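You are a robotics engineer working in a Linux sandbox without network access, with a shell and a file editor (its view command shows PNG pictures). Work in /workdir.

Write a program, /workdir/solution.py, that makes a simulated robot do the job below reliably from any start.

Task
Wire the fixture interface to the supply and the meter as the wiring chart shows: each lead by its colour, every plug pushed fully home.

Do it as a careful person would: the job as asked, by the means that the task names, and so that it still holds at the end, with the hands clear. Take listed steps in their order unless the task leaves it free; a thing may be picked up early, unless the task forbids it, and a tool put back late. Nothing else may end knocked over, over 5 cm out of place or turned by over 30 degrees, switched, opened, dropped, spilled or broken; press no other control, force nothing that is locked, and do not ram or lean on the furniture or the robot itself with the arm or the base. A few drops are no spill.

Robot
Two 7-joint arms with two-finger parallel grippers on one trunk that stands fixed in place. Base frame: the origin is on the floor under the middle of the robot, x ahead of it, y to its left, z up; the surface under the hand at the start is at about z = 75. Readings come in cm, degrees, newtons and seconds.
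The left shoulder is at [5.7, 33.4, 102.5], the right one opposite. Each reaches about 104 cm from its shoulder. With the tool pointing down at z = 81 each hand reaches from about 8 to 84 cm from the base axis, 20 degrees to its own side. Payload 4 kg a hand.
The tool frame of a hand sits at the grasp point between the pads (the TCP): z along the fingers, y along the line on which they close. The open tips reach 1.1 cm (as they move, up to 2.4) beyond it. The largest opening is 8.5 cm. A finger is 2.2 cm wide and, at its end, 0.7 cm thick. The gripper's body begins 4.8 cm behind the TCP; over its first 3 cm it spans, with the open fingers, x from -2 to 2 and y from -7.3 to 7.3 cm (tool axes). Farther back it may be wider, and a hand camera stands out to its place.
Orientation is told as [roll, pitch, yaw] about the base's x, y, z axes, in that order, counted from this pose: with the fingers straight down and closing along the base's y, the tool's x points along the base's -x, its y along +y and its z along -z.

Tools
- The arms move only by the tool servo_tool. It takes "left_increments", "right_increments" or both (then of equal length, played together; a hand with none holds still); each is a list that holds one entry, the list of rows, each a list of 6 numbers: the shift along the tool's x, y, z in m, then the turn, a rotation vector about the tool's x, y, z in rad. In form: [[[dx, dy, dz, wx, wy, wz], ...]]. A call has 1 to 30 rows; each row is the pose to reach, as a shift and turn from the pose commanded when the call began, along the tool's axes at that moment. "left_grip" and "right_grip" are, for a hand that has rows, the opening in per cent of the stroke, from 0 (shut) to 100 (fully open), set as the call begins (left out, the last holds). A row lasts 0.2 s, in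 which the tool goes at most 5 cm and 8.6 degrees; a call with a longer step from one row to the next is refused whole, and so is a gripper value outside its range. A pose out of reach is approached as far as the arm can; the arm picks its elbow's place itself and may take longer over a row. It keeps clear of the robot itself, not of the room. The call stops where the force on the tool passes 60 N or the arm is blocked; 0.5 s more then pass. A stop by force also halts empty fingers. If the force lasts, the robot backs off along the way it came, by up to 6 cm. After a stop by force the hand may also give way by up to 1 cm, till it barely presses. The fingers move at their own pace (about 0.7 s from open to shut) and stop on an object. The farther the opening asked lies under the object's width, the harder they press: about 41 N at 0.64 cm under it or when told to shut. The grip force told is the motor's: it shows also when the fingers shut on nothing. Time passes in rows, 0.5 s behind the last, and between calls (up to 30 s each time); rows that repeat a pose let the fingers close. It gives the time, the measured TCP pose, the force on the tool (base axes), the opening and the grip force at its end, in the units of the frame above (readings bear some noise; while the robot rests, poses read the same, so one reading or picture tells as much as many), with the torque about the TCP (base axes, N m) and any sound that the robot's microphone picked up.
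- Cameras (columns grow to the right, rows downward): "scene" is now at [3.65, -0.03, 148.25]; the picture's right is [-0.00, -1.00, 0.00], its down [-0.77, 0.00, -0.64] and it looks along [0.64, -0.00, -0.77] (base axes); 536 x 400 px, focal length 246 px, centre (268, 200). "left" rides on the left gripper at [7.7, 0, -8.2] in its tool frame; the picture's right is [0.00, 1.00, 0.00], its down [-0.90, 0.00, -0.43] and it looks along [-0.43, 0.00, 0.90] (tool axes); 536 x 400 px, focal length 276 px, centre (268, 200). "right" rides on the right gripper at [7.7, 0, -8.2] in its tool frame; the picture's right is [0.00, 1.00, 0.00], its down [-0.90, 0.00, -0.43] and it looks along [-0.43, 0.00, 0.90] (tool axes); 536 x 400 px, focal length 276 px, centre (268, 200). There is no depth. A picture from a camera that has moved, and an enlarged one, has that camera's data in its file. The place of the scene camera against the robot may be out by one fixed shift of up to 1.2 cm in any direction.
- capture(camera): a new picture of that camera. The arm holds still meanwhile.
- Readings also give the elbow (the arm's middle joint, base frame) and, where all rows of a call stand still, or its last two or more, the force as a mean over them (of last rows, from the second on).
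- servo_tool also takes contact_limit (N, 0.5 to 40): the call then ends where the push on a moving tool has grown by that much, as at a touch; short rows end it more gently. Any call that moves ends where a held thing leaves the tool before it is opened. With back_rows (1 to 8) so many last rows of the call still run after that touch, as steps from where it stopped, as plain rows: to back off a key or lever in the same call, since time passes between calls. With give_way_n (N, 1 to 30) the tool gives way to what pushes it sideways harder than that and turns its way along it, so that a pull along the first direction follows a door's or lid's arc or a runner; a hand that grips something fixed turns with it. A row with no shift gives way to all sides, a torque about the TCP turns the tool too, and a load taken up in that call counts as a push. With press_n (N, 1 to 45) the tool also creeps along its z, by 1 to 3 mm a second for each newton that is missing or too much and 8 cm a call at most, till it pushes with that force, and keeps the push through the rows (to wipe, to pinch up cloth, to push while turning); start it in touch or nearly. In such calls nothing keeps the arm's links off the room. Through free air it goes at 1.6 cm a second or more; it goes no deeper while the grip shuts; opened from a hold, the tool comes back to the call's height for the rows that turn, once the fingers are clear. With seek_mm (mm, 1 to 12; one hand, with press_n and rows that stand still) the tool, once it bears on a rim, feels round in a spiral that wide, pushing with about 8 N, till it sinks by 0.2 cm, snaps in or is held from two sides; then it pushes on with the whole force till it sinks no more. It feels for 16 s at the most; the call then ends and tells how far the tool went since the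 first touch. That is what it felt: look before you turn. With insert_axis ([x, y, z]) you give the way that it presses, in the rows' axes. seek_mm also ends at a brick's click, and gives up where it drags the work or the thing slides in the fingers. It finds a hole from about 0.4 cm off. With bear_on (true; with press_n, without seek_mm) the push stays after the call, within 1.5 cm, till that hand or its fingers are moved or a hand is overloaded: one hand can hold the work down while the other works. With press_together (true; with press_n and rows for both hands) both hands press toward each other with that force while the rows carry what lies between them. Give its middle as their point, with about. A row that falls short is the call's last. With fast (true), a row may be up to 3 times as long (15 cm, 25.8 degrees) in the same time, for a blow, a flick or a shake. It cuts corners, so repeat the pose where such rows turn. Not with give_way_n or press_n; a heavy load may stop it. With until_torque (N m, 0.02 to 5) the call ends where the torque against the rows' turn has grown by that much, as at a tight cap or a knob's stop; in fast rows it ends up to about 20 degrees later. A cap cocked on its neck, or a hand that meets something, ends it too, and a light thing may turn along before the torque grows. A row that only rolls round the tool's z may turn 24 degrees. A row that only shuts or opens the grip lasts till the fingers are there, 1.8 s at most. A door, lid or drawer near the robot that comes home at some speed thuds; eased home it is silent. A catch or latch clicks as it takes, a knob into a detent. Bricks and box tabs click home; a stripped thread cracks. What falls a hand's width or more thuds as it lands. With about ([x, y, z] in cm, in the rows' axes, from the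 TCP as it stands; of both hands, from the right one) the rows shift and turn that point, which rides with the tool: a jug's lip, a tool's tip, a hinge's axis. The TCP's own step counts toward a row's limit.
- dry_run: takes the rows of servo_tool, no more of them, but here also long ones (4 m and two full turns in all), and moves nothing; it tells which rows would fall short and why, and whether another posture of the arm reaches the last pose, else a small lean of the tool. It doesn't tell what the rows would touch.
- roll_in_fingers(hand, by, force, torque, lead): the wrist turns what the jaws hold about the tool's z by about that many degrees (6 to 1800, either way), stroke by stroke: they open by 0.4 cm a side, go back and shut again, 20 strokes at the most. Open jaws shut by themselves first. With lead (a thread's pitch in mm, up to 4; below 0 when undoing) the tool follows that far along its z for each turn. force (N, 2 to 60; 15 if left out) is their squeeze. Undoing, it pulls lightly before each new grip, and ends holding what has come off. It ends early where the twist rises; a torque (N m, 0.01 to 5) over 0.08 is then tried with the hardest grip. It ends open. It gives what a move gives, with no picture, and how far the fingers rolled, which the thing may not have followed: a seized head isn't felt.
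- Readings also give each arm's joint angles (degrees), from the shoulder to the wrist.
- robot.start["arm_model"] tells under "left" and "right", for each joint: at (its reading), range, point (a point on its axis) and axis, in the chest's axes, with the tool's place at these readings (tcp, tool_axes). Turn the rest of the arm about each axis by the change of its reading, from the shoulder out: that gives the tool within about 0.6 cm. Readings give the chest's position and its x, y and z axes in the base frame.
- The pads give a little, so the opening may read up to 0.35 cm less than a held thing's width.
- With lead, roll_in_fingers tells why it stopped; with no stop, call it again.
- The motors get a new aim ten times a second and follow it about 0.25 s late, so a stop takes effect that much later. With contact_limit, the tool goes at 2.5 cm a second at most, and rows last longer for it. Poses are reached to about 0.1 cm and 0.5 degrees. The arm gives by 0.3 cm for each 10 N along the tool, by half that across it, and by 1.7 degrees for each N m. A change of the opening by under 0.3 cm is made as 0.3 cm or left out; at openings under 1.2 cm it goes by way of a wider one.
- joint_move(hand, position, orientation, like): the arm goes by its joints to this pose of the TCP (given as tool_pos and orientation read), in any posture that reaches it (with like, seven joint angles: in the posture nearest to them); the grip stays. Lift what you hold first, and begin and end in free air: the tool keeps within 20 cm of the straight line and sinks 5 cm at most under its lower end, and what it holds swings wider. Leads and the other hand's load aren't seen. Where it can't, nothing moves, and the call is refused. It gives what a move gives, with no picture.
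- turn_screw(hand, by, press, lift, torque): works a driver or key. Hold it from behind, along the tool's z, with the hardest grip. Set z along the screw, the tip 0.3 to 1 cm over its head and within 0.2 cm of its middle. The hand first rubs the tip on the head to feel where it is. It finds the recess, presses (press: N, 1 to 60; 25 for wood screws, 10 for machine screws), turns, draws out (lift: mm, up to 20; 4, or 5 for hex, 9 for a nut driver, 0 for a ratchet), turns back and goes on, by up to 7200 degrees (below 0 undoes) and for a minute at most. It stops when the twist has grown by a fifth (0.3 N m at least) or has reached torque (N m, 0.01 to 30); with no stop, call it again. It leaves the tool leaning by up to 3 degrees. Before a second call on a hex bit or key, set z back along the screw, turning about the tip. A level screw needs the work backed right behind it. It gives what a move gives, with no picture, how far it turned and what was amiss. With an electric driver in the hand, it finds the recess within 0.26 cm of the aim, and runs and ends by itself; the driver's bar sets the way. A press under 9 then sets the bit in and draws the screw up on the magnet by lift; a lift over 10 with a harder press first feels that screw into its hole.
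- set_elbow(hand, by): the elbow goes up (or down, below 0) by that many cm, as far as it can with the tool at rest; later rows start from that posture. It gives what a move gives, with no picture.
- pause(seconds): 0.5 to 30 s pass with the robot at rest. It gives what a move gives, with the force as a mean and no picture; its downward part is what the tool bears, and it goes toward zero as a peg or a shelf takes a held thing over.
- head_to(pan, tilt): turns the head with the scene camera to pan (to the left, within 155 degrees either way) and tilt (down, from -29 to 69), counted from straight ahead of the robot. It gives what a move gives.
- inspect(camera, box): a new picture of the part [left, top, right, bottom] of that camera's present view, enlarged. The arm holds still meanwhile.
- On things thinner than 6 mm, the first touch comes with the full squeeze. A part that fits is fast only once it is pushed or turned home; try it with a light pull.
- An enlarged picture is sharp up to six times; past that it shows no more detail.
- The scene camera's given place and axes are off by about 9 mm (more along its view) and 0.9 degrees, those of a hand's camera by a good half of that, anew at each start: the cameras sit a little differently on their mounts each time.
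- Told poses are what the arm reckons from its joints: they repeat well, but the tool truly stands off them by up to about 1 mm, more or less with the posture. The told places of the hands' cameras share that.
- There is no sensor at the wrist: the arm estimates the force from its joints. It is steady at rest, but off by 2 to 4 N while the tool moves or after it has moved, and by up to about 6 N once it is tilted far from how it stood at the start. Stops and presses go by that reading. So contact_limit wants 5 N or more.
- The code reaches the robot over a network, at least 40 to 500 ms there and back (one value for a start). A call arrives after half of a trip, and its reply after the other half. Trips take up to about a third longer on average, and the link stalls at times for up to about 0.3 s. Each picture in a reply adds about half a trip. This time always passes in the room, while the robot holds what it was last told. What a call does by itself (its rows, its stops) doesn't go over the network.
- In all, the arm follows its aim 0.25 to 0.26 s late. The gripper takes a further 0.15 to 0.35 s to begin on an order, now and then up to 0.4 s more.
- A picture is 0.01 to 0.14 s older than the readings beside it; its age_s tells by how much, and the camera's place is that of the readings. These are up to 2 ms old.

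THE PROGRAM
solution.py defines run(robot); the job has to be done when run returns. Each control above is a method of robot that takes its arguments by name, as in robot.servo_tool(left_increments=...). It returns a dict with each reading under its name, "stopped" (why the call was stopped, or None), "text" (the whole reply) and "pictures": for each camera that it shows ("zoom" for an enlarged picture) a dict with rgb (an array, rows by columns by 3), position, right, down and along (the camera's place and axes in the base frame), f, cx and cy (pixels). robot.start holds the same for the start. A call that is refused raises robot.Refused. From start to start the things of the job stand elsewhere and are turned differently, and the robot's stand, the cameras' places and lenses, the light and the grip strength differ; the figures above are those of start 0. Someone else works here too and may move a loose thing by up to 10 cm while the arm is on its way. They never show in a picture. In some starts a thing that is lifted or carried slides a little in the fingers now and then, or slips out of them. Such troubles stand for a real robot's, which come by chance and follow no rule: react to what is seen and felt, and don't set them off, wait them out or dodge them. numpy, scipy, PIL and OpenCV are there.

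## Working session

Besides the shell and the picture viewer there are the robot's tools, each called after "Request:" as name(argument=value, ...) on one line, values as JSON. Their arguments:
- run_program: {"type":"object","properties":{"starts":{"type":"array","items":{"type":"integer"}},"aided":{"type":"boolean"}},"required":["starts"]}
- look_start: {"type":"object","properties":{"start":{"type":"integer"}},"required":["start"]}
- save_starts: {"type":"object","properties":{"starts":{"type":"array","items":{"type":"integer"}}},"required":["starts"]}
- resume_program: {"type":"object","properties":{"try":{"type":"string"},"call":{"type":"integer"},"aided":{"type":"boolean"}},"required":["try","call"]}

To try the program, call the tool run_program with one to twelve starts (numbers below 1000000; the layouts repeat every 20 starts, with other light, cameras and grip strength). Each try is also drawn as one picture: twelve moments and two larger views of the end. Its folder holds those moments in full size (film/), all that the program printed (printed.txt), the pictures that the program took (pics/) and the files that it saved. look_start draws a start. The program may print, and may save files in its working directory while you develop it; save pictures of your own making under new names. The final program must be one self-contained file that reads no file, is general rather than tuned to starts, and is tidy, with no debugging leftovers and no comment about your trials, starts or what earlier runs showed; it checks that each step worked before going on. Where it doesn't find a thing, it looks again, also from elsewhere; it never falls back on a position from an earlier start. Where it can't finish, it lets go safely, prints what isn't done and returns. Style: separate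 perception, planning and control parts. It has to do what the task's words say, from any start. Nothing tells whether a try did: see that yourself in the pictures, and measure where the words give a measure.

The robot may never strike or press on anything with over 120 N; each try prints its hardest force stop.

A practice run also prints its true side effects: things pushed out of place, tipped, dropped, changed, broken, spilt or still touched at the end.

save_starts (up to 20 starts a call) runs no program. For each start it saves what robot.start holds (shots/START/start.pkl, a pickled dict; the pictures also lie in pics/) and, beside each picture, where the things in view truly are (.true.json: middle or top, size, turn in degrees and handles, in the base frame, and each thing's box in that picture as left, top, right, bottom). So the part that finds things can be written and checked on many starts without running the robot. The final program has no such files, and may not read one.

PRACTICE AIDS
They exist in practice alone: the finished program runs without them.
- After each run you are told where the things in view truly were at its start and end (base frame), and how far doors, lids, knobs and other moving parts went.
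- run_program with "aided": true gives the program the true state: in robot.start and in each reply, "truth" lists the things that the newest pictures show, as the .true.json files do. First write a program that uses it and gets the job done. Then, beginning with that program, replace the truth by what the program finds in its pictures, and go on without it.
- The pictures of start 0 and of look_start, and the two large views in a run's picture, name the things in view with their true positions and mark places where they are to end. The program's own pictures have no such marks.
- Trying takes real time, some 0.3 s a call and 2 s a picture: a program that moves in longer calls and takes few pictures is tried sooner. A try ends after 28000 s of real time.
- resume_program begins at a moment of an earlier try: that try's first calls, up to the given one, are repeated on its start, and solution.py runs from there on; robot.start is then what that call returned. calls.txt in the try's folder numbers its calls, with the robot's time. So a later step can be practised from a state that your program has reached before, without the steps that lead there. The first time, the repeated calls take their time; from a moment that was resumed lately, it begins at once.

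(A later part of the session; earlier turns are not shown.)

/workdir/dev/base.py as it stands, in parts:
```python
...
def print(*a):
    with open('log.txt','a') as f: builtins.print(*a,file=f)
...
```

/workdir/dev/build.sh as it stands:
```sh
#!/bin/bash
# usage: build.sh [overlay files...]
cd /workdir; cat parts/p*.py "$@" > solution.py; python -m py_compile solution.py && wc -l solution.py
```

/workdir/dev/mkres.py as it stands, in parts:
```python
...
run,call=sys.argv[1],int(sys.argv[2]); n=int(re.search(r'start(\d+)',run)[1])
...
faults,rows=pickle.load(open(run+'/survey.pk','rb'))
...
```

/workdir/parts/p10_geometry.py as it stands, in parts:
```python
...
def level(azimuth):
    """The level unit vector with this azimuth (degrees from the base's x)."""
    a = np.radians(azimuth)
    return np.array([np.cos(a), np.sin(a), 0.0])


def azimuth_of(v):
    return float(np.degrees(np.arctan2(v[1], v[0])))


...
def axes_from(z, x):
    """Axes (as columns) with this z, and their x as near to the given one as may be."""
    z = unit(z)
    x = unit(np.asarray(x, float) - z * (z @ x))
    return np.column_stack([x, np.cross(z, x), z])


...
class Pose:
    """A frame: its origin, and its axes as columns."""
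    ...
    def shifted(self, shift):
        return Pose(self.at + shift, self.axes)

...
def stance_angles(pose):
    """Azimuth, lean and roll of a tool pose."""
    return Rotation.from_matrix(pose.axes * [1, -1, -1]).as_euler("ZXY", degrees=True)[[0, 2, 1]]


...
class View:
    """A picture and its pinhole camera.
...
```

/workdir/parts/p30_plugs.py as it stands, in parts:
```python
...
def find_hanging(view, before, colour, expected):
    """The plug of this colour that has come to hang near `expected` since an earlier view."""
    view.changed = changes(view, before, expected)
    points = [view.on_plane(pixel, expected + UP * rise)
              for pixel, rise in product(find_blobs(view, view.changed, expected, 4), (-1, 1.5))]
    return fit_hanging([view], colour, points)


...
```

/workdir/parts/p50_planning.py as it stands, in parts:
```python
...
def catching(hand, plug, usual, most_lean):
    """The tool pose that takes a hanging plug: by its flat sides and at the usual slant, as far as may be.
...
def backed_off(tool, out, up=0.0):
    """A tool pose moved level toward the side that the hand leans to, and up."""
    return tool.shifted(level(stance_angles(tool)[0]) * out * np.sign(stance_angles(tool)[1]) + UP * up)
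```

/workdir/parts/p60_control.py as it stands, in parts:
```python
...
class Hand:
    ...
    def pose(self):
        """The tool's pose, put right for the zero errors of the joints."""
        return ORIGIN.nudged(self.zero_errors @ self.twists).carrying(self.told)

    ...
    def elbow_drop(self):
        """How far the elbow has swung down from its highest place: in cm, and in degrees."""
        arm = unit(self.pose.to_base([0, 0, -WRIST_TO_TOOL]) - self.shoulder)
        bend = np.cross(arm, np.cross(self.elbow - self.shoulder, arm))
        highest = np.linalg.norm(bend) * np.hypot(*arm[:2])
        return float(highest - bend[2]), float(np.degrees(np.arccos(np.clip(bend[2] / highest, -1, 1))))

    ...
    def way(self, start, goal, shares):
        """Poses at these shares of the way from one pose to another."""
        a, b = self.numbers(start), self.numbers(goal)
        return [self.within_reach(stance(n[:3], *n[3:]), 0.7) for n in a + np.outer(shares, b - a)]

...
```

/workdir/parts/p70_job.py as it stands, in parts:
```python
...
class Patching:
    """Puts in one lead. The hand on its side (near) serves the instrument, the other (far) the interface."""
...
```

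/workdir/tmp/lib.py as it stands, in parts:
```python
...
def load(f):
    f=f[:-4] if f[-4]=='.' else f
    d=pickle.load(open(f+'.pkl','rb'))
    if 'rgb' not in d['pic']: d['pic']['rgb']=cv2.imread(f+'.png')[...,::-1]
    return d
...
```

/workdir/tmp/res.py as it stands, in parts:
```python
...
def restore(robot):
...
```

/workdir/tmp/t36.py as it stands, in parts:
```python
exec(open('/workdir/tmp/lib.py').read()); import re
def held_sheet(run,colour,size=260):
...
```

Request:
run_program(starts=[100,101,102,103,104,105,106,107,108,109])

```text
start 100: the program ran to its end; ended at 863 s after 456 calls; force stops 0; side effects: none; picture: runs/051_start100/film.png
truly, at the start (base frame, cm): yellow patch lead middle [71.4, 40.5, 75.3]; yellow patch plug middle [67.6, 32.4, 75.6], turned 169.0 degrees; yellow patch plug middle [71.8, 31.6, 75.6], turned 169.0 degrees; red patch lead middle [50.2, 37.8, 75.3]; red patch plug middle [47.6, 29.2, 75.6], turned 177.0 degrees; red patch plug middle [51.8, 29.0, 75.6], turned 177.0 degrees; orange patch lead middle [77.1, 39.1, 75.3]; orange patch plug middle [75.6, 30.3, 75.6], turned -176.0 degrees; orange patch plug middle [79.8, 30.6, 75.6], turned -176.0 degrees; black patch lead middle [57.0, 37.7, 75.3]; black patch plug middle [58.2, 28.9, 75.6], turned -159.0 degrees; black patch plug middle [62.1, 30.4, 75.6], turned -159.0 degrees; blue patch lead middle [70.7, -29.2, 75.3]; blue patch plug middle [67.5, -20.8, 75.6], turned 7.0 degrees; blue patch plug middle [71.6, -20.3, 75.6], turned 7.0 degrees; green patch lead middle [49.1, -32.2, 75.4]
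truly, at the end (base frame, cm): yellow patch lead middle [65.1, 15.0, 88.6]; yellow patch plug middle [59.5, 12.5, 80.9], turned 90.0 degrees; yellow patch plug middle [71.5, 18.1, 80.9], turned 0.0 degrees; red patch lead middle [65.1, 14.0, 87.6]; red patch plug middle [71.5, 14.7, 80.9], turned -1.0 degrees; red patch plug middle [59.5, 19.3, 80.9], turned 89.0 degrees; orange patch lead middle [67.3, 4.9, 85.7]; orange patch plug middle [71.5, 11.3, 80.9], turned 0.0 degrees; orange patch plug middle [59.5, 5.7, 80.9], turned 90.0 degrees; black patch lead middle [66.0, 12.3, 87.7]; black patch plug middle [59.5, 15.9, 80.9], turned 90.0 degrees; black patch plug middle [71.5, 7.9, 80.9], turned -1.0 degrees; blue patch lead middle [64.7, 1.0, 86.3]; blue patch plug middle [70.3, -1.6, 80.9], turned -174.0 degrees; blue patch plug middle [59.5, -4.5, 80.9], turned 90.0 degrees; green patch lead middle [66.8, 1.6, 87.2]
All leads are in and home.

start 101: the program ran to its end; ended at 1021 s after 461 calls; force stops 0; side effects: none; picture: runs/051_start101/film.png
truly, at the start (base frame, cm): yellow patch lead middle [62.7, 39.6, 75.3]; yellow patch plug middle [57.3, 32.4, 75.6], turned 156.0 degrees; yellow patch plug middle [61.1, 30.8, 75.6], turned 160.0 degrees; red patch lead middle [41.6, 40.3, 75.3]; red patch plug middle [39.0, 31.8, 75.6], turned 177.0 degrees; red patch plug middle [43.2, 31.5, 75.6], turned 177.0 degrees; orange patch lead middle [68.7, 39.1, 75.4]; orange patch plug middle [67.6, 30.2, 75.6], turned -175.0 degrees; orange patch plug middle [71.7, 30.7, 75.6], turned -172.0 degrees; black patch lead middle [49.9, 36.8, 75.3]; black patch plug middle [48.4, 28.0, 75.6], turned -177.0 degrees; black patch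 plug middle [52.6, 28.2, 75.6], turned -177.0 degrees; blue patch lead middle [58.3, -31.5, 75.3]; blue patch plug middle [58.1, -22.6, 75.6], turned -12.0 degrees; blue patch plug middle [62.2, -23.5, 75.6], turned -12.0 degrees; green patch lead middle [40.8, -32.9, 75.3]
truly, at the end (base frame, cm): yellow patch lead middle [56.2, 12.5, 87.4]; yellow patch plug middle [59.6, 18.6, 80.9], turned 3.0 degrees; yellow patch plug middle [49.5, 12.5, 80.9], turned 90.0 degrees; red patch lead middle [54.3, 16.7, 88.7]; red patch plug middle [59.7, 15.2, 80.9], turned 2.0 degrees; orange patch lead middle [54.6, 7.9, 88.8]; orange patch plug middle [49.5, 5.7, 80.9], turned 90.0 degrees; orange patch plug middle [59.9, 11.8, 80.9], turned 2.0 degrees; black patch lead middle [54.7, 11.8, 88.4]; black patch plug middle [49.5, 15.9, 80.9], turned 90.0 degrees; black patch plug middle [60.1, 8.4, 80.9], turned 2.0 degrees; blue patch lead middle [54.7, -2.2, 88.6]; blue patch plug middle [49.5, -4.5, 80.9], turned 90.0 degrees; blue patch plug middle [60.8, -1.2, 80.9], turned -174.0 degrees; green patch lead middle [55.0, -0.8, 88.7]; green patch plug middle [49.5, 2.3, 80.9], turned 90.0 degrees
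All leads are in and home.

start 102: the program ran to its end; ended at 942 s after 450 calls; force stops 0; side effects: none; picture: runs/051_start102/film.png
truly, at the start (base frame, cm): yellow patch lead middle [66.5, 32.0, 75.3]; yellow patch plug middle [66.1, 23.1, 75.6], turned -168.0 degrees; yellow patch plug middle [70.2, 23.9, 75.6], turned -168.0 degrees; red patch lead middle [51.4, 29.9, 75.3]; red patch plug middle [49.0, 21.3, 75.6], turned 178.0 degrees; red patch plug middle [53.2, 21.1, 75.6], turned 178.0 degrees; orange patch lead middle [81.5, 26.5, 75.3]; orange patch plug middle [82.6, 17.6, 75.6], turned -159.0 degrees; orange patch plug middle [86.5, 19.1, 75.6], turned -160.0 degrees; black patch lead middle [57.9, 25.1, 75.3]; black patch plug middle [56.8, 16.3, 75.6], turned -174.0 degrees; black patch plug middle [60.9, 16.7, 75.6], turned -174.0 degrees; blue patch lead middle [69.0, -37.6, 75.3]; blue patch plug middle [68.1, -28.7, 75.6], turned -8.0 degrees; blue patch plug middle [72.3, -29.2, 75.6], turned -8.0 degrees; green patch lead middle [50.3, -27.9, 75.3]
truly, at the end (base frame, cm): yellow patch lead middle [66.9, 3.0, 87.1]; yellow patch plug middle [70.4, 9.5, 80.9], turned 6.0 degrees; yellow patch plug middle [59.5, 2.5, 80.9], turned 90.0 degrees; red patch lead middle [65.0, 7.3, 88.6]; red patch plug middle [59.5, 9.3, 80.9], turned 90.0 degrees; red patch plug middle [70.8, 6.1, 80.9], turned 6.0 degrees; orange patch lead middle [67.3, -3.9, 86.6]; orange patch plug middle [71.2, 2.7, 80.9], turned 6.0 degrees; orange patch plug middle [59.5, -4.3, 80.9], turned 90.0 degrees; black patch lead middle [65.6, 2.3, 88.2]; black patch plug middle [59.5, 5.9, 80.9], turned 90.0 degrees; black patch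 plug middle [71.7, -0.7, 80.9], turned 6.0 degrees; blue patch lead middle [64.3, -11.4, 88.6]; blue patch plug middle [59.5, -14.5, 80.9], turned 90.0 degrees; blue patch plug middle [69.9, -9.9, 80.9], turned 177.0 degrees; green patch lead middle [66.3, -7.4, 87.4]
All leads are in and home.

start 103: the program ran to its end; ended at 864 s after 480 calls; force stops 0; side effects: none; picture: runs/051_start103/film.png
truly, at the start (base frame, cm): yellow patch lead middle [63.3, 26.2, 75.3]; yellow patch plug middle [60.7, 17.7, 75.6], turned 177.0 degrees; yellow patch plug middle [64.8, 17.4, 75.6], turned 177.0 degrees; red patch lead middle [45.8, 21.0, 75.3]; red patch plug middle [43.2, 12.5, 75.6], turned 177.0 degrees; red patch plug middle [47.4, 12.2, 75.6], turned 177.0 degrees; orange patch lead middle [68.8, 30.1, 75.3]; orange patch plug middle [69.4, 21.1, 75.6], turned -162.0 degrees; orange patch plug middle [73.4, 22.4, 75.6], turned -162.0 degrees; black patch lead middle [53.1, 30.0, 75.3]; black patch plug middle [52.8, 21.1, 75.6], turned -169.0 degrees; black patch plug middle [56.9, 21.9, 75.6], turned -169.0 degrees; blue patch lead middle [66.6, -40.9, 75.3]; blue patch plug middle [61.4, -33.6, 75.6], turned 22.0 degrees; blue patch plug middle [65.3, -32.0, 75.6], turned 22.0 degrees; green patch lead middle [40.8, -38.8, 75.3]
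truly, at the end (base frame, cm): yellow patch lead middle [61.6, 3.7, 87.5]; yellow patch plug middle [65.3, 10.1, 80.9], turned -1.0 degrees; yellow patch plug middle [54.5, 2.5, 80.9], turned 89.0 degrees; red patch lead middle [59.7, 4.8, 87.8]; red patch plug middle [65.3, 6.7, 80.9], turned -1.0 degrees; red patch plug middle [54.5, 9.3, 80.9], turned 89.0 degrees; orange patch lead middle [59.7, -1.1, 88.7]; orange patch plug middle [54.5, -4.3, 80.9], turned 91.0 degrees; orange patch plug middle [65.3, 3.3, 80.9], turned -1.0 degrees; black patch lead middle [60.3, 3.4, 88.2]; black patch plug middle [54.5, 5.9, 80.9], turned 90.0 degrees; black patch plug middle [65.2, -0.1, 80.9], turned -1.0 degrees; blue patch lead middle [60.0, -8.4, 85.8]; blue patch plug middle [66.6, -10.1, 80.9], turned -179.0 degrees; blue patch plug middle [54.5, -14.5, 80.9], turned 90.0 degrees; green patch lead middle [60.2, -10.2, 88.6]
All leads are in and home.

start 104: the program ran to its end; ended at 908 s after 455 calls; force stops 0; side effects: none; picture: runs/051_start104/film.png
truly, at the start (base frame, cm): yellow patch lead middle [60.5, 34.6, 75.3]; yellow patch plug middle [58.5, 25.9, 75.6], turned -179.0 degrees; yellow patch plug middle [62.7, 25.9, 75.6], turned -179.0 degrees; red patch lead middle [43.9, 30.9, 75.3]; red patch plug middle [40.0, 22.9, 75.6], turned 168.0 degrees; red patch plug middle [44.1, 22.0, 75.6], turned 168.0 degrees; orange patch lead middle [68.2, 33.0, 75.3]; orange patch plug middle [65.8, 24.4, 75.6], turned 178.0 degrees; orange patch plug middle [70.0, 24.2, 75.6], turned 178.0 degrees; black patch lead middle [50.2, 35.5, 75.3]; black patch plug middle [50.1, 26.6, 75.6], turned -167.0 degrees; black patch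 plug middle [54.2, 27.5, 75.6], turned -168.0 degrees; blue patch lead middle [61.4, -34.8, 75.3]; blue patch plug middle [56.7, -27.1, 75.6], turned 18.0 degrees; blue patch plug middle [60.7, -25.9, 75.6], turned 18.0 degrees; green patch lead middle [41.6, -34.8, 75.3]
truly, at the end (base frame, cm): yellow patch lead middle [57.0, 7.2, 87.1]; yellow patch plug middle [61.5, 13.1, 80.9], turned 0.0 degrees; yellow patch plug middle [49.5, 7.5, 80.9], turned 90.0 degrees; red patch lead middle [55.3, 11.8, 88.4]; red patch plug middle [49.5, 14.3, 80.9], turned 90.0 degrees; red patch plug middle [61.5, 9.7, 80.9], turned 0.0 degrees; orange patch lead middle [55.3, 2.9, 88.6]; orange patch plug middle [49.5, 0.7, 80.9], turned 90.0 degrees; orange patch plug middle [61.5, 6.3, 80.9], turned 0.0 degrees; black patch lead middle [55.5, 6.7, 88.1]; black patch plug middle [49.5, 10.9, 80.9], turned 90.0 degrees; black patch plug middle [61.5, 2.9, 80.9], turned -1.0 degrees; blue patch lead middle [53.7, -7.3, 88.7]; blue patch plug middle [49.5, -9.5, 80.9], turned 90.0 degrees; blue patch plug middle [59.1, -7.4, 80.9], turned -179.0 degrees; green patch lead middle [54.1, -6.1, 88.8]
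All leads are in and home.

start 105: the program ran to its end; ended at 905 s after 520 calls; force stops 0; side effects: none; picture: runs/051_start105/film.png
truly, at the start (base frame, cm): yellow patch lead middle [55.5, 31.8, 75.3]; yellow patch plug middle [51.5, 23.8, 75.6], turned 167.0 degrees; yellow patch plug middle [55.6, 22.9, 75.6], turned 167.0 degrees; red patch lead middle [39.7, 31.8, 75.3]; red patch plug middle [36.0, 23.7, 75.6], turned 169.0 degrees; red patch plug middle [40.1, 22.9, 75.6], turned 169.0 degrees; orange patch lead middle [61.7, 27.3, 75.3]; orange patch plug middle [64.1, 18.7, 75.6], turned -150.0 degrees; orange patch plug middle [67.7, 20.7, 75.6], turned -150.0 degrees; black patch lead middle [45.5, 31.3, 75.3]; black patch plug middle [43.7, 22.5, 75.6], turned -178.0 degrees; black patch plug middle [47.9, 22.7, 75.6], turned -178.0 degrees; blue patch lead middle [52.3, -39.6, 75.3]; blue patch plug middle [51.2, -30.7, 75.6], turned -7.0 degrees; blue patch plug middle [55.4, -31.2, 75.6], turned -7.0 degrees; green patch lead middle [32.4, -41.9, 75.3]
truly, at the end (base frame, cm): yellow patch lead middle [50.1, 4.9, 88.6]; yellow patch plug middle [44.5, 2.5, 80.9], turned 90.0 degrees; yellow patch plug middle [55.9, 8.6, 80.9], turned 6.0 degrees; red patch lead middle [50.3, 7.1, 88.4]; red patch plug middle [44.5, 9.3, 80.9], turned 90.0 degrees; red patch plug middle [56.3, 5.2, 80.9], turned 6.0 degrees; orange patch lead middle [50.4, -1.6, 88.5]; orange patch plug middle [44.5, -4.3, 80.9], turned 91.0 degrees; orange patch plug middle [56.7, 1.9, 80.9], turned 5.0 degrees; black patch lead middle [50.9, 2.0, 88.1]; black patch plug middle [44.5, 5.9, 80.9], turned 90.0 degrees; black patch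 plug middle [57.1, -1.5, 80.9], turned 6.0 degrees; blue patch lead middle [49.9, -11.9, 88.5]; blue patch plug middle [44.5, -14.5, 80.9], turned 90.0 degrees; blue patch plug middle [55.9, -10.5, 80.9], turned 175.0 degrees; green patch lead middle [49.9, -9.9, 88.7]
white lead: the left hand can't get to where it was sent
white lead: the left hand can't get to where it was sent
All leads are in and home.

start 106: the program ran to its end; ended at 909 s after 517 calls; force stops 0; side effects: none; picture: runs/051_start106/film.png
truly, at the start (base frame, cm): yellow patch lead middle [66.4, 41.0, 75.3]; yellow patch plug middle [67.3, 32.1, 75.6], turned -160.0 degrees; yellow patch plug middle [71.3, 33.6, 75.6], turned -160.0 degrees; red patch lead middle [54.5, 40.0, 75.3]; red patch plug middle [51.0, 31.8, 75.6], turned 171.0 degrees; red patch plug middle [55.1, 31.1, 75.6], turned 171.0 degrees; orange patch lead middle [79.7, 37.3, 75.3]; orange patch plug middle [76.3, 29.1, 75.6], turned 172.0 degrees; orange patch plug middle [80.5, 28.4, 75.6], turned 172.0 degrees; black patch lead middle [60.1, 37.1, 75.3]; black patch plug middle [58.8, 28.2, 75.6], turned -176.0 degrees; black patch plug middle [63.0, 28.6, 75.6], turned -176.0 degrees; blue patch lead middle [68.8, -30.5, 75.3]; blue patch plug middle [68.1, -21.5, 75.6], turned -9.0 degrees; blue patch plug middle [72.2, -22.2, 75.6], turned -9.0 degrees; green patch lead middle [51.0, -33.2, 75.3]
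truly, at the end (base frame, cm): yellow patch lead middle [64.3, 16.1, 88.8]; yellow patch plug middle [59.5, 12.5, 80.9], turned 90.0 degrees; yellow patch plug middle [69.7, 20.2, 80.9], turned 0.0 degrees; red patch lead middle [64.0, 17.3, 88.7]; red patch plug middle [59.5, 19.3, 80.9], turned 90.0 degrees; red patch plug middle [69.7, 16.8, 80.9], turned -1.0 degrees; orange patch lead middle [67.2, 6.3, 85.3]; orange patch plug middle [69.7, 13.4, 80.9], turned 0.0 degrees; orange patch plug middle [59.5, 5.7, 80.9], turned 89.0 degrees; black patch lead middle [64.4, 12.7, 88.6]; black patch plug middle [59.5, 15.9, 80.9], turned 90.0 degrees; black patch plug middle [69.7, 10.0, 80.9], turned -1.0 degrees; blue patch lead middle [64.2, -1.6, 88.7]; blue patch plug middle [59.5, -4.5, 80.9], turned 91.0 degrees; blue patch plug middle [69.7, 0.3, 80.9], turned -174.0 degrees; green patch lead middle [64.4, 0.4, 88.8]
All leads are in and home.

start 107: the program ran to its end; ended at 869 s after 457 calls; force stops 0; side effects: none; picture: runs/051_start107/film.png
truly, at the start (base frame, cm): yellow patch lead middle [68.8, 26.7, 75.3]; yellow patch plug middle [66.2, 18.2, 75.6], turned 176.0 degrees; yellow patch plug middle [70.4, 17.9, 75.6], turned 176.0 degrees; red patch lead middle [56.0, 24.6, 75.3]; red patch plug middle [50.7, 17.5, 75.6], turned 156.0 degrees; red patch plug middle [54.5, 15.8, 75.6], turned 159.0 degrees; orange patch lead middle [80.0, 25.2, 75.3]; orange patch plug middle [76.8, 16.9, 75.6], turned 173.0 degrees; orange patch plug middle [81.0, 16.4, 75.6], turned 173.0 degrees; black patch lead middle [61.0, 20.0, 75.3]; black patch plug middle [59.1, 11.3, 75.6], turned -179.0 degrees; black patch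 plug middle [63.3, 11.4, 75.6], turned -179.0 degrees; blue patch lead middle [71.8, -46.1, 75.3]; blue patch plug middle [67.8, -38.0, 75.6], turned 12.0 degrees; blue patch plug middle [71.9, -37.1, 75.6], turned 12.0 degrees; green patch lead middle [49.3, -33.5, 75.3]
truly, at the end (base frame, cm): yellow patch lead middle [66.6, -1.7, 87.2]; yellow patch plug middle [70.1, 4.9, 80.9], turned -3.0 degrees; yellow patch plug middle [59.5, -2.5, 80.9], turned 90.0 degrees; red patch lead middle [64.3, 2.3, 88.7]; red patch plug middle [59.5, 4.3, 80.9], turned 90.0 degrees; red patch plug middle [70.0, 1.5, 80.9], turned -3.0 degrees; orange patch lead middle [66.8, -8.4, 87.0]; orange patch plug middle [69.9, -1.9, 80.9], turned -3.0 degrees; orange patch plug middle [59.5, -9.3, 80.9], turned 90.0 degrees; black patch lead middle [64.3, -2.6, 88.6]; black patch plug middle [59.5, 0.9, 80.9], turned 90.0 degrees; black patch plug middle [69.8, -5.3, 80.9], turned -3.0 degrees; blue patch lead middle [64.1, -14.2, 88.1]; blue patch plug middle [69.8, -14.0, 80.9], turned 178.0 degrees; blue patch plug middle [59.5, -19.5, 80.9], turned 91.0 degrees; green patch lead middle [66.1, -12.1, 87.7]
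All leads are in and home.

start 108: the program ran to its end; ended at 979 s after 480 calls; force stops 0; side effects: none; picture: runs/051_start108/film.png
truly, at the start (base frame, cm): yellow patch lead middle [71.3, 31.2, 75.3]; yellow patch plug middle [67.6, 23.1, 75.6], turned 169.0 degrees; yellow patch plug middle [71.7, 22.3, 75.6], turned 169.0 degrees; red patch lead middle [50.1, 22.9, 75.3]; red patch plug middle [47.1, 14.5, 75.6], turned 174.0 degrees; red patch plug middle [51.2, 14.0, 75.6], turned 174.0 degrees; orange patch lead middle [77.4, 32.8, 75.3]; orange patch plug middle [75.1, 24.2, 75.6], turned 179.0 degrees; orange patch plug middle [79.3, 24.1, 75.6], turned 179.0 degrees; black patch lead middle [62.9, 34.8, 75.3]; black patch plug middle [57.4, 27.8, 75.6], turned 155.0 degrees; black patch plug middle [61.2, 26.0, 75.6], turned 155.0 degrees; blue patch lead middle [67.7, -33.3, 75.3]; blue patch plug middle [66.1, -24.5, 75.6], turned -3.0 degrees; blue patch plug middle [70.3, -24.7, 75.6], turned -3.0 degrees; green patch lead middle [52.7, -36.8, 75.3]
truly, at the end (base frame, cm): yellow patch lead middle [66.7, 7.9, 87.2]; yellow patch plug middle [70.5, 14.3, 80.9], turned -4.0 degrees; yellow patch plug middle [59.5, 7.5, 80.9], turned 89.0 degrees; red patch lead middle [64.4, 8.5, 85.9]; red patch plug middle [70.2, 10.9, 80.9], turned -5.0 degrees; red patch plug middle [59.5, 14.3, 80.9], turned 89.0 degrees; orange patch lead middle [66.4, 1.2, 87.4]; orange patch plug middle [70.0, 7.5, 80.9], turned -4.0 degrees; orange patch plug middle [59.5, 0.7, 80.9], turned 89.0 degrees; black patch lead middle [63.4, 3.7, 85.4]; black patch plug middle [69.8, 4.1, 80.9], turned -5.0 degrees; black patch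 plug middle [59.5, 10.9, 80.9], turned 89.0 degrees; blue patch lead middle [65.1, -6.9, 88.5]; blue patch plug middle [59.5, -9.5, 80.9], turned 91.0 degrees; blue patch plug middle [71.1, -5.2, 80.9], turned 176.0 degrees; green patch lead middle [65.1, -4.8, 88.6]
All leads are in and home.

start 109: the program ran to its end; ended at 1055 s after 454 calls; force stops 0; side effects: none; picture: runs/051_start109/film.png
truly, at the start (base frame, cm): yellow patch lead middle [54.4, 30.9, 75.3]; yellow patch plug middle [51.7, 22.4, 75.6], turned 176.0 degrees; yellow patch plug middle [55.9, 22.2, 75.6], turned 176.0 degrees; red patch lead middle [36.9, 33.8, 75.3]; red patch plug middle [32.8, 25.9, 75.6], turned 166.0 degrees; red patch plug middle [36.9, 24.9, 75.6], turned 166.0 degrees; orange patch lead middle [68.9, 28.0, 75.3]; orange patch plug middle [69.8, 19.2, 75.6], turned -160.0 degrees; orange patch plug middle [73.8, 20.6, 75.6], turned -160.0 degrees; black patch lead middle [43.3, 35.2, 75.3]; black patch plug middle [43.5, 26.3, 75.6], turned -165.0 degrees; black patch plug middle [47.6, 27.3, 75.6], turned -165.0 degrees; blue patch lead middle [52.4, -37.8, 75.3]; blue patch plug middle [52.0, -28.8, 75.6], turned -10.0 degrees; blue patch plug middle [56.1, -29.7, 75.6], turned -12.0 degrees; green patch lead middle [39.0, -32.5, 75.3]
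truly, at the end (base frame, cm): yellow patch lead middle [49.7, 9.8, 88.8]; yellow patch plug middle [44.5, 7.5, 80.9], turned 91.0 degrees; yellow patch plug middle [55.0, 13.6, 80.9], turned 4.0 degrees; red patch lead middle [50.2, 12.6, 88.3]; red patch plug middle [44.5, 14.3, 80.9], turned 90.0 degrees; red patch plug middle [55.2, 10.2, 80.9], turned 4.0 degrees; orange patch lead middle [49.7, 3.2, 88.7]; orange patch plug middle [44.5, 0.7, 80.9], turned 90.0 degrees; orange patch plug middle [55.5, 6.9, 80.9], turned 4.0 degrees; black patch lead middle [50.1, 6.9, 88.3]; black patch plug middle [44.5, 10.9, 80.9], turned 90.0 degrees; black patch plug middle [55.7, 3.5, 80.9], turned 3.0 degrees; blue patch lead middle [49.8, -3.3, 85.7]; blue patch plug middle [56.1, -5.2, 80.9], turned -179.0 degrees; blue patch plug middle [44.5, -9.5, 80.9], turned 91.0 degrees; green patch lead middle [50.0, -5.1, 88.6]
All leads are in and home.
```

```bash
cd /workdir; ls runs/051_start105 | head; cat runs/051_start105/printed.txt; sed -n 375,470p runs/051_start105/calls.txt | cut -c1-150
```

```text
calls.txt
film
film.png
pics
printed.txt
solution.py
white lead: the left hand can't get to where it was sent
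white lead: the left hand can't get to where it was sent
All leads are in and home.
375 675.9 s inspect
376 677.2 s pause
377 677.3 s inspect
378 682.4 s servo_tool
379 683.2 s set_elbow
380 684.1 s set_elbow
381 684.9 s servo_tool
382 685.7 s set_elbow
383 686.6 s set_elbow
384 687.7 s servo_tool
385 688.5 s servo_tool
386 689.2 s servo_tool
387 693.4 s servo_tool
388 695.3 s set_elbow
389 697.1 s joint_move
390 700.1 s servo_tool
391 700.9 s set_elbow
392 701.8 s set_elbow
393 702.5 s servo_tool
394 703.4 s set_elbow
395 706.0 s servo_tool
396 706.9 s set_elbow
397 707.7 s set_elbow
398 708.5 s servo_tool
399 709.4 s set_elbow
400 709.5 s inspect
401 711.0 s servo_tool
402 712.1 s pause
403 712.1 s inspect
404 714.0 s pause
405 714.0 s inspect
406 715.2 s pause
407 715.3 s inspect
408 716.8 s pause
409 716.9 s inspect
410 718.9 s servo_tool
411 720.1 s set_elbow
412 721.0 s set_elbow
413 721.7 s servo_tool
414 722.6 s set_elbow
415 723.4 s set_elbow
416 724.6 s servo_tool
417 725.3 s servo_tool
418 726.1 s servo_tool
419 730.0 s servo_tool
420 732.1 s set_elbow
421 733.8 s joint_move
422 737.3 s servo_tool
423 739.1 s servo_tool
424 739.1 s inspect
425 741.1 s servo_tool
426 742.2 s pause
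427 742.2 s inspect
428 743.8 s pause
429 743.9 s inspect
430 745.1 s pause
431 745.2 s inspect
432 748.0 s servo_tool
433 748.0 s inspect
434 752.8 s servo_tool
435 754.5 s servo_tool
436 756.3 s servo_tool
437 759.2 s servo_tool
438 760.1 s set_elbow
439 763.3 s servo_tool
440 763.3 s inspect
441 763.4 s inspect
442 764.8 s servo_tool
443 764.8 s inspect
444 764.9 s inspect
445 768.8 s servo_tool
446 768.8 s inspect
447 768.9 s inspect
448 770.1 s servo_tool
449 770.2 s inspect
450 770.2 s inspect
451 774.9 s servo_tool
452 774.9 s capture
453 775.0 s capture
454 780.9 s servo_tool
455 783.1 s servo_tool
456 784.3 s servo_tool
457 787.9 s servo_tool
458 791.7 s servo_tool
459 793.3 s servo_tool
460 796.2 s servo_tool
461 796.2 s inspect
462 796.4 s inspect
463 803.6 s servo_tool
464 807.2 s servo_tool
465 813.3 s servo_tool
466 813.4 s inspect
467 814.2 s dry_run
468 816.9 s servo_tool
469 818.7 s servo_tool
470 818.8 s inspect
```

View /workdir/runs/051_start105/film.png

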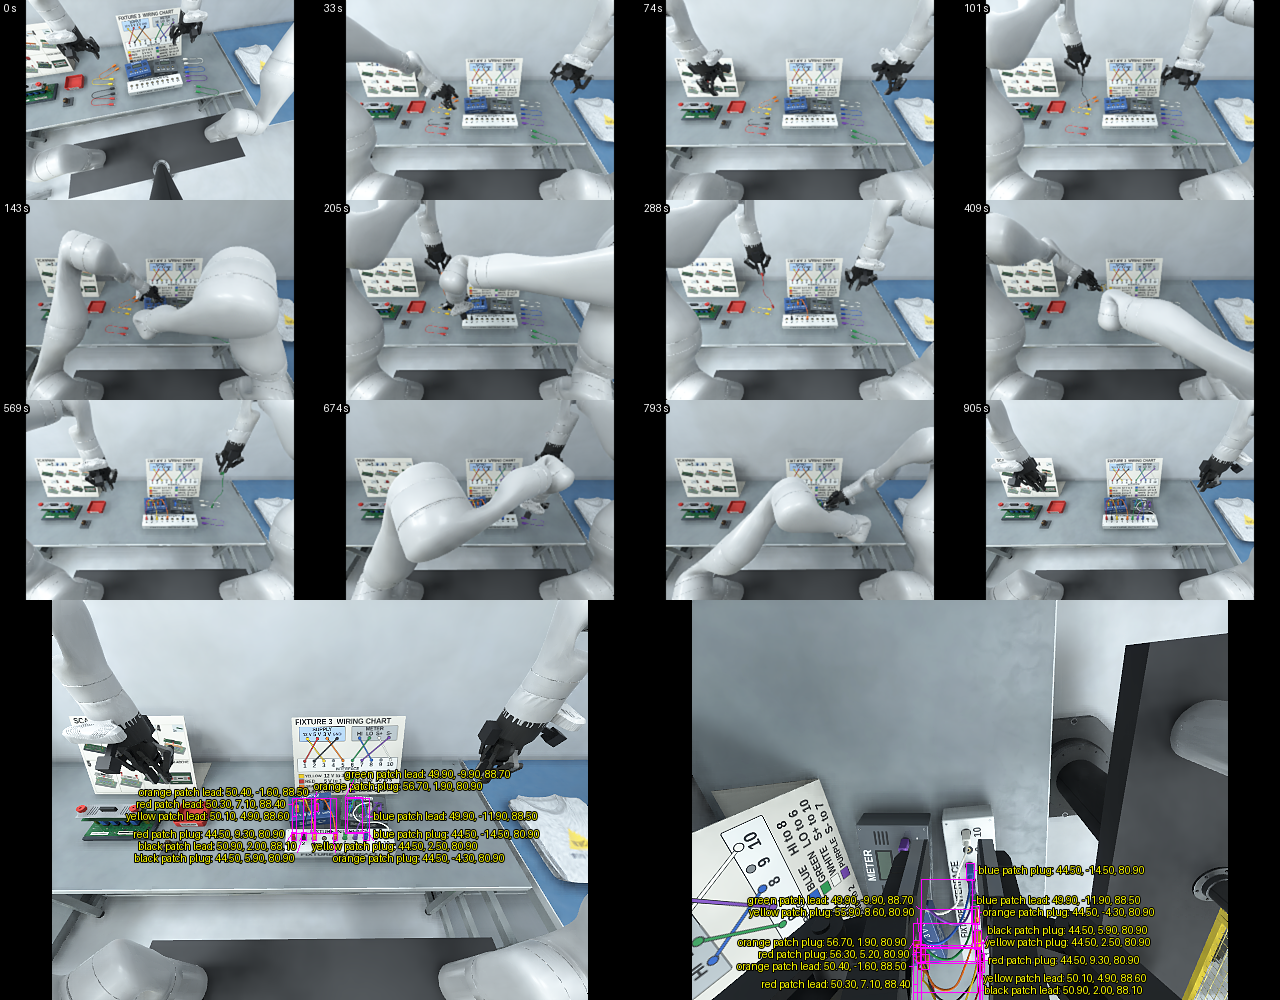

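```bash
cd /workdir && cat dev/mkres.py dev/e9.py; sed -n 355,378p runs/051_start105/calls.txt | tr '\n' ';'; ls runs/051_start105/pics | tail -3; grep -n "fall\|short" runs/050_start85/log.txt | cut -c1-420
```

```text
# mkres.py run call -> tmp/res.py : overlay with restore(robot) -> machine, bench, leads
import sys,glob,pickle,base64,re,os
run,call=sys.argv[1],int(sys.argv[2]); n=int(re.search(r'start(\d+)',run)[1])
s=pickle.load(open(f'/workdir/shots/{n%20}/start.pkl','rb'))
faults,rows=pickle.load(open(run+'/survey.pk','rb'))
P=sorted((int(os.path.basename(f).split('_')[0]),f) for f in glob.glob(run+'/[0-9]*.pkl')+glob.glob(run+'/pics/[0-9]*.pkl'))
f=[f for k,f in P if k<=call][-1] if len(sys.argv)<4 else [f for k,f in P if k==int(sys.argv[3])][0]
holds=pickle.load(open(f,'rb'))['extra']['holds']; print(f,list(holds))
blob=base64.b64encode(pickle.dumps(dict(start={k:s[k] for k in('arm_model','chest position','chest axes')},faults=faults,rows=rows,holds=holds))).decode()
open('/workdir/tmp/res.py','w').write(f'''
import base64
def restore(robot):
    D=pickle.loads(base64.b64decode("{blob}"))
    robot.start=dict(robot.start,**D['start'])
    m=Machine(robot); m.allow_for(D['faults'])
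    rows={{k:Row(a,b,c) for k,a,b,c in D['rows']}}
    for h,(a,b) in D['holds'].items(): m.hands[h].hold=Pose(a,b)
    robot.extra=lambda:dict(mounts=m.faults,holds={{h.name:(h.hold.at,h.hold.axes) for h in m.hands.values() if h.hold}})
    pickle.dump((m.faults,D['rows']),open('survey.pk','wb'))
    W=dict(black=('supply',3,1),orange=('supply',2,4),red=('supply',1,0),yellow=('supply',0,2),blue=('meter',0,7),green=('meter',1,5),white=('meter',2,9),purple=('meter',3,6))
    return m,Bench(rows,chart_frame(rows)),{{c:Lead(c,*w) for c,w in W.items()}}
''')
def dev_run(robot):
    m,b,leads=restore(robot); L,R=m.left,m.right
    mid=(L.pose.at+R.pose.at)/2+UP*3
    m.move({R:backed_off(R.pose,9,5)},pace=.5)
    start=L.pose
    m.look('right',mid,11); m.look('scene',mid,11)
    for out,up in((2.5,0.5),(5,1),(5,5),(5,16)):
        r=m.travel({L:backed_off(start,out,up)},pace=.5,contact_limit=7); m.look('right',mid,11); m.look('scene',mid,11)
        if r['stopped']: break
355 645.6 s inspect;356 647.2 s servo_tool;357 647.2 s inspect;358 649.3 s servo_tool;359 651.1 s servo_tool;360 653.0 s servo_tool;361 656.2 s servo_tool;362 661.4 s servo_tool;363 662.9 s set_elbow;364 666.4 s servo_tool;365 668.2 s servo_tool;366 668.2 s inspect;367 670.2 s servo_tool;368 671.2 s pause;369 671.3 s inspect;370 672.9 s pause;371 672.9 s inspect;372 674.2 s pause;373 674.2 s inspect;374 675.8 s pause;375 675.9 s inspect;376 677.2 s pause;377 677.3 s inspect;378 682.4 s servo_tool;572_zoom.png
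573_zoom.json
573_zoom.png
628:384 servo t 690.8 r672  L [41.69,-30.64,90.06] [-0.2,-36.4,-2.9] F[1.1,-1.9,-1.7] w3.86/0 J[86,59,32,53,7,58,107] left hand out of reach, approached as far as the arm can: row 6 (row 6: the arm would meet the other arm; short by 1.1 cm and 3.0 degrees) | left joints allow a turn about the tool's z of: [80.0, 0.0]
640:393 servo t 709.0 r689  L [47.79,-28.74,94.81] [0.0,-40.1,3.3] F[-0.4,-1.7,-1.2] w1.33/33 J[66,59,-14,42,53,75,91] R [54.91,-32.62,104.89] [-0.1,-15.9,129.8] F[0.9,0.1,0.4] w1.29/32 J[2,33,18,62,-19,98,-37] left hand out of reach, approached as far as the arm can: row 8 (row 8: the arm would meet the other arm; short by 0.6 cm and 0.0 degrees) | left joints allow a turn about the tool's z of: [80.0, -280.0] | rig
```

```bash
cd /workdir && python - <<'EOF'
import glob,re
for run in sorted(glob.glob('runs/04[89]_*')+glob.glob('runs/050_*')):
    ctx=''
    for l in open(run+'/log.txt'):
        if l.startswith('>>'): ctx=l.strip()
        if 'meet the other' in l and 'DRY' not in l:
            print(run[-11:],ctx,l.split()[0],re.findall(r'([LR]) (\[[^]]*\]) (\[[^]]*\]).*?J(\[[^]]*\])',l),re.findall(r'(left|right) hand out.*?short by ([\d.]+ cm and [\d.]+)',l))
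EOF
sed -n 605,642p runs/050_start85/log.txt | cut -c1-250
```

```text
049_start67 >> green watch_hanging left 311 [('L', '[39.16,-26.52,102.7]', '[-0.1,-24.9,-29.7]', '[71,38,8,60,9,61,140]'), ('R', '[60.63,-37.84,111.12]', '[0.3,0.0,161.7]', '[10,36,38,47,-22,101,0]')] [('left', '0.4 cm and 0.0')]
050_start82 >> blue watch_hanging left 272 [('L', '[38.76,-19.76,102.57]', '[0.4,-23.9,-28.7]', '[57,31,-13,73,26,59,130]')] [('left', '0.6 cm and 1.0')]
050_start85 >> white watch_hanging left 384 [('L', '[41.69,-30.64,90.06]', '[-0.2,-36.4,-2.9]', '[86,59,32,53,7,58,107]')] [('left', '1.1 cm and 3.0')]
050_start85 >> white measure_hold right 393 [('L', '[47.79,-28.74,94.81]', '[0.0,-40.1,3.3]', '[66,59,-14,42,53,75,91]'), ('R', '[54.91,-32.62,104.89]', '[-0.1,-15.9,129.8]', '[2,33,18,62,-19,98,-37]')] [('left', '0.6 cm and 0.0')]
050_start87 >> green watch_hanging left 316 [('L', '[42.41,-28.19,101.27]', '[-0.1,-25.0,-29.6]', '[62,43,-7,53,21,64,136]'), ('R', '[60.69,-37.8,115.24]', '[0.0,0.0,161.9]', '[5,37,32,36,-20,109,-4]')] [('left', '1.6 cm and 0.0')]
050_start93 >> white measure_hold right 373 [('L', '[49.25,-29.07,95.02]', '[-0.1,-39.5,3.5]', '[74,60,18,39,22,69,103]'), ('R', '[56.67,-32.55,105.06]', '[0.1,-15.2,135.6]', '[0,37,11,55,-15,100,-35]')] [('left', '0.7 cm and 0.0')]
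368 PIC 368_white_watchhanging_left
369 servo t 678.1 r657  R [55.66,-32.74,110.64] [0.0,0.2,161.8] F[0.0,0.8,-0.1] w1.29/33 J[16,26,29,63,-12,93,-8] right joints allow a turn about the tool's z of: [150.0, -200.0]
370 pause t 679.2 r658 {'seconds': 0.5} 
371 PIC 371_white_watchhanging_left
   FIT find_hanging white q0.98 [ 49.76 -33.72  85.42] tilt 5.2 az 7  cpu 0.2
372 pause t 680.9 r660 {'seconds': 0.8} 
373 PIC 373_white_watchhanging_left
   FIT find_hanging white q0.94 [ 50.15 -32.06  85.35] tilt 2.3 az 94  cpu 0.3
374 pause t 682.3 r662 {'seconds': 0.5} 
375 PIC 375_white_watchhanging_left
   FIT find_hanging white q0.95 [ 50.81 -30.28  85.29] tilt 2.9 az 1  cpu 0.3
376 pause t 684.1 r664 {'seconds': 0.8} 
377 PIC 377_white_watchhanging_left
   FIT find_hanging white q0.97 [ 50.43 -30.93  85.27] tilt 1.5 az 1  cpu 0.3
378 pause t 685.5 r666 {'seconds': 0.5} 
379 PIC 379_white_watchhanging_left
   FIT find_hanging white q0.98 [ 50.32 -31.48  85.32] tilt 1.7 az 4  cpu 0.3
380 pause t 687.3 r668 {'seconds': 0.8} 
381 PIC 381_white_watchhanging_left
   FIT find_hanging white q0.98 [ 50.24 -31.52  85.37] tilt 2.1 az 5  cpu 0.3
382 pause t 688.7 r670 {'seconds': 0.5} 
383 PIC 383_white_watchhanging_left
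   FIT find_hanging white q0.98 [ 50.25 -31.54  85.36] tilt 1.9 az 4  cpu 0.3
384 servo t 690.8 r672  L [41.69,-30.64,90.06] [-0.2,-36.4,-2.9] F[1.1,-1.9,-1.7] w3.86/0 J[86,59,32,53,7,58,107] left hand out of reach, approached as far as the arm can: row 6 (row 6: the arm would meet the other arm; short by 1.1 cm and 3.0 degree
385 set_e t 692.1 r673 {'hand': 'left', 'by': 2.6} L [41.71,-30.6,90.02] [-0.2,-36.4,-3.0] F[1.4,-1.4,-0.7] w3.86/0 J[82,57,20,53,19,59,101] 
386 set_e t 693.1 r674 {'hand': 'right', 'by': 1.5} R [55.66,-32.76,110.65] [0.0,0.2,161.8] F[0.3,0.7,-0.4] w1.29/33 J[13,26,24,63,-10,92,-10] 
387 servo t 696.8 r676  L [41.91,-32.25,86.98] [0.2,-39.9,4.9] F[-0.6,-0.6,-3.1] w3.86/0 J[68,69,-31,37,70,81,80] left joints allow a turn about the tool's z of: [90.0, -260.0]
388 set_e t 698.2 r677 {'hand': 'left', 'by': 2.8} L [42.01,-32.27,87.0] [0.2,-39.9,4.9] F[0.4,-2.2,-1.6] w3.86/0 J[72,67,-14,38,54,76,83] 
389 PIC 389_white_catch_left
   FIT fit_hanging white q0.75 [ 50.38 -31.63  85.25] tilt 0.5 az 18  cpu 2.4
390 servo t 702.9 r682  L [49.04,-31.71,86.82] [0.2,-39.9,4.9] F[1.1,-2.8,-0.2] w3.86/0 J[67,71,-14,30,54,75,91] left joints allow a turn about the tool's z of: [80.0, -270.0]
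391 servo t 704.6 r684 {'left_grip': 0.0} L [49.03,-31.72,86.82] [0.2,-39.9,4.8] F[1.1,-2.8,-0.3] w1.33/33 J[67,71,-14,30,54,75,91] left joints allow a turn about the tool's z of: [80.0, -270.0]
392 servo t 706.4 r686  L [48.99,-31.68,91.86] [0.2,-40.3,4.9] F[-1.1,0.2,-0.8] w1.33/33 J[68,68,-14,26,53,79,95] left joints allow a turn about the tool's z of: [80.0, -280.0]
   HOLD left [-0.11  0.02  2.09] slant 40.2 w 1.33 ready True
>> white measure_hold right
393 servo t 709.0 r689  L [47.79,-28.74,94.81] [0.0,-40.1,3.3] F[-0.4,-1.7,-1.2] w1.33/33 J[66,59,-14,42,53,75,91] R [54.91,-32.62,104.89] [-0.1,-15.9,129.8] F[0.9,0.1,0.4] w1.29/32 J[2,33,18,62,-19,98,-37] left hand out of reach, approached as far a
394 set_e t 709.9 r690 {'hand': 'left', 'by': 1.5} L [47.82,-28.73,94.93] [0.0,-40.1,3.3] F[1.0,-0.5,-1.9] w1.33/33 J[66,59,-14,42,53,75,91] 
395 set_e t 710.7 r691 {'hand': 'right', 'by': 1.3} R [54.92,-32.62,104.94] [-0.1,-15.8,129.9] F[1.0,0.1,0.4] w1.29/33 J[2,33,18,62,-19,98,-37] 
```

```bash
cd /workdir && python - <<'EOF'
exec(open('/workdir/tmp/lib.py').read())
R='runs/051_start105/pics/'
fs=sorted(glob.glob(R+'*.json')); print(len(fs), json.load(open(fs[-1])))
import re
calls=[l.split() for l in open('runs/051_start105/calls.txt') if l[0].isdigit()]
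ins=[int(c[0]) for c in calls if c[-1] in('inspect','capture')]
z=[f for f in fs if 'zoom' in f]; ii=[int(c[0]) for c in calls if c[-1]=='inspect']; print(len(z),len(ii))
M=dict(zip(ii,z))
def V(k):
    d=json.load(open(M[k])); d=d.get('camera',d) if isinstance(d.get('camera'),dict) else d; d['rgb']=cv2.imread(M[k][:-5]+'.png')[...,::-1]; return View(d)
for a,b in((366,377),(400,409),(424,431)):
    try:
        va,vb=V(a),V(b); s=find_hanging(vb,va,'white',np.array([50.5,-31,86])); print(a,b,vb.at,s.quality,s.pose.at,s.pose.axes[:,2],azimuth_of(s.pose.axes[:,0]))
    except Exception as e: print(repr(e))
EOF
```

```text
176 {'position': [3.69, -0.01, 148.29], 'right': [-0.0016, -1.0, 0.0], 'down': [-0.7662, 0.0012, -0.6426], 'along': [0.6426, -0.001, -0.7662], 'f': 1388.9, 'cx': 12.1, 'cy': 147.1, 'age_s': 0.053}
142 142
366 377 [ 31.9  -20.23 103.82] 0.97016144598036 [ 49.75 -31.65  86.46] [ 0.02 -0.03 -1.  ] 5.047458404729284
400 409 [ 27.97 -18.97 111.68] 0.8584347949829138 [ 50.35 -31.82  86.02] [ 0.02 -0.04 -1.  ] 18.003766881701594
424 431 [ 31.84 -15.22  99.65] 0.9765437169078929 [ 50.1  -31.45  86.06] [-0.01  0.   -1.  ] 4.512170328831861
```

```bash
cd /workdir && python dev/mkres.py runs/050_start85 383 && cat > dev/e11.py <<'EOF'
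def dev_run(robot):
    m,b,leads=restore(robot); L,R=m.left,m.right
    p=Patching(m,b,leads['white'],[])
    plug=Pose(np.array([49.9,-31.6,85.6]),axes_from([0.02,-0.03,-1],level(5)))
    def dry(tag,goal):
        poses=L.way(L.pose,goal,np.linspace(.125,1,8))
        t=m.call('dry_run',left_increments=L.rows(poses))['text']; print(tag,goal.at,stance_angles(goal),t[:330].replace('\n',' | '))
    print('L',L.pose.at,L.angles,L.elbow,'R',R.pose.at,R.angles,R.elbow,R.elbow_drop())
    def all_():
        for out,up in((7,0),(5,0),(3,0),(0,0)): dry(f'out{out}',backed_off(p.catching(L,plug),out,up))
    all_()
    for dx in (2,4): dry(f'dx{dx}',backed_off(p.catching(L,plug.shifted([dx,0,0])),7,0))
    m.call('set_elbow',hand='right',by=-2); print('R',R.angles,R.elbow,R.elbow_drop()); dry('elbow',backed_off(p.catching(L,plug),7,0))
    m.call('set_elbow',hand='right',by=-3); print('R',R.angles,R.elbow,R.elbow_drop()); dry('elbow',backed_off(p.catching(L,plug),7,0))
EOF
dev/build.sh dev/log.py tmp/res.py dev/e11.py dev/trace.py
```

```text
runs/050_start85/383_white_watchhanging_left.pkl ['right']
1921 solution.py
```

Request:
resume_program(try="runs/051_start105", call=377)

```text
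start 105: the program ran to its end; ended at 684 s after 13 calls; force stops 0; side effects: patch white a is still touched; picture: runs/052_start105/film.png
truly, at the start (base frame, cm): yellow patch lead middle [55.5, 31.8, 75.3]; yellow patch plug middle [51.5, 23.8, 75.6], turned 167.0 degrees; yellow patch plug middle [55.6, 22.9, 75.6], turned 167.0 degrees; red patch lead middle [39.7, 31.8, 75.3]; red patch plug middle [36.0, 23.7, 75.6], turned 169.0 degrees; red patch plug middle [40.1, 22.9, 75.6], turned 169.0 degrees; orange patch lead middle [61.7, 27.3, 75.3]; orange patch plug middle [64.1, 18.7, 75.6], turned -150.0 degrees; orange patch plug middle [67.7, 20.7, 75.6], turned -150.0 degrees; black patch lead middle [45.5, 31.3, 75.3]; black patch plug middle [43.7, 22.5, 75.6], turned -178.0 degrees; black patch plug middle [47.9, 22.7, 75.6], turned -178.0 degrees; blue patch lead middle [52.3, -39.6, 75.3]; blue patch plug middle [51.2, -30.7, 75.6], turned -7.0 degrees; blue patch plug middle [55.4, -31.2, 75.6], turned -7.0 degrees; green patch lead middle [32.4, -41.9, 75.3]
truly, at the end (base frame, cm): yellow patch lead middle [50.1, 4.9, 88.6]; yellow patch plug middle [44.5, 2.5, 80.9], turned 90.0 degrees; yellow patch plug middle [55.9, 8.6, 80.9], turned 6.0 degrees; red patch lead middle [50.3, 7.1, 88.4]; red patch plug middle [44.5, 9.3, 80.9], turned 90.0 degrees; red patch plug middle [56.3, 5.2, 80.9], turned 6.0 degrees; orange patch lead middle [50.4, -1.6, 88.5]; orange patch plug middle [44.5, -4.3, 80.9], turned 90.0 degrees; orange patch plug middle [56.7, 1.9, 80.9], turned 5.0 degrees; black patch lead middle [50.8, 2.0, 88.1]; black patch plug middle [44.5, 5.9, 80.9], turned 90.0 degrees; black patch plug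 middle [57.1, -1.5, 80.9], turned 6.0 degrees; blue patch lead middle [49.9, -12.0, 88.5]; blue patch plug middle [44.5, -14.5, 80.9], turned 90.0 degrees; blue patch plug middle [55.8, -10.5, 80.9], turned 174.0 degrees; green patch lead middle [49.9, -9.9, 88.7]
L [ 40.84 -25.45  99.61] [ 76.6  39.8  22.8  65.3  -2.3  55.6 149.4] [ 12.9    6.71 134.6 ] R [ 55.53 -32.7  110.61] [ 15.2  26.1  26.4  63.3 -10.9  92.7  -9.9] [ 24.3  -28.68 140.1 ] (0.426023046875601, 13.863148036461178)
out7 [ 41.54 -32.33  87.18] [-175.   40.    0.] left hand would fall short: row 7, 8 (row 7: the arm would meet the other arm; short by 1.8 cm and 5.0 degrees; no clear posture reaches the last pose from here; it does with the tool turned by [-11.0, -1.0, -10.0] degrees about the base axes)
out5 [ 43.54 -32.16  87.18] [-175.   40.    0.] every row is in reach
out3 [ 45.53 -31.98  87.18] [-175.   40.    0.] every row is in reach
out0 [ 48.52 -31.72  87.18] [-175.   40.    0.] every row is in reach
dx2 [ 43.54 -32.33  87.18] [-175.   40.    0.] every row is in reach
dx4 [ 45.51 -31.6   87.18] [180.  40.   0.] every row is in reach
R [ 28.4  30.6  53.5  63.8 -23.8  96.1   0.1] [ 25.58 -23.3  138.4 ] (2.1876250488739917, 31.670580566617325)
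elbow [ 41.54 -32.33  87.18] [-175.   40.    0.] left hand would fall short: row 4, 5, 6, 7, 8 (row 4: the arm would meet the other arm; short by 1.9 cm and 5.0 degrees; no clear posture reaches the last pose from here; it does with the tool turned by [-11.0, -1.0, -10.0] degrees about the base axes)
R [-29.8  38.9 -68.9  61.1  36.9 100.4 -44.4] [ 28.08 -46.68 135.59] (4.695123479910528, 47.52819648624241)
elbow [ 41.54 -32.33  87.18] [-175.   40.    0.] every row is in reach
```

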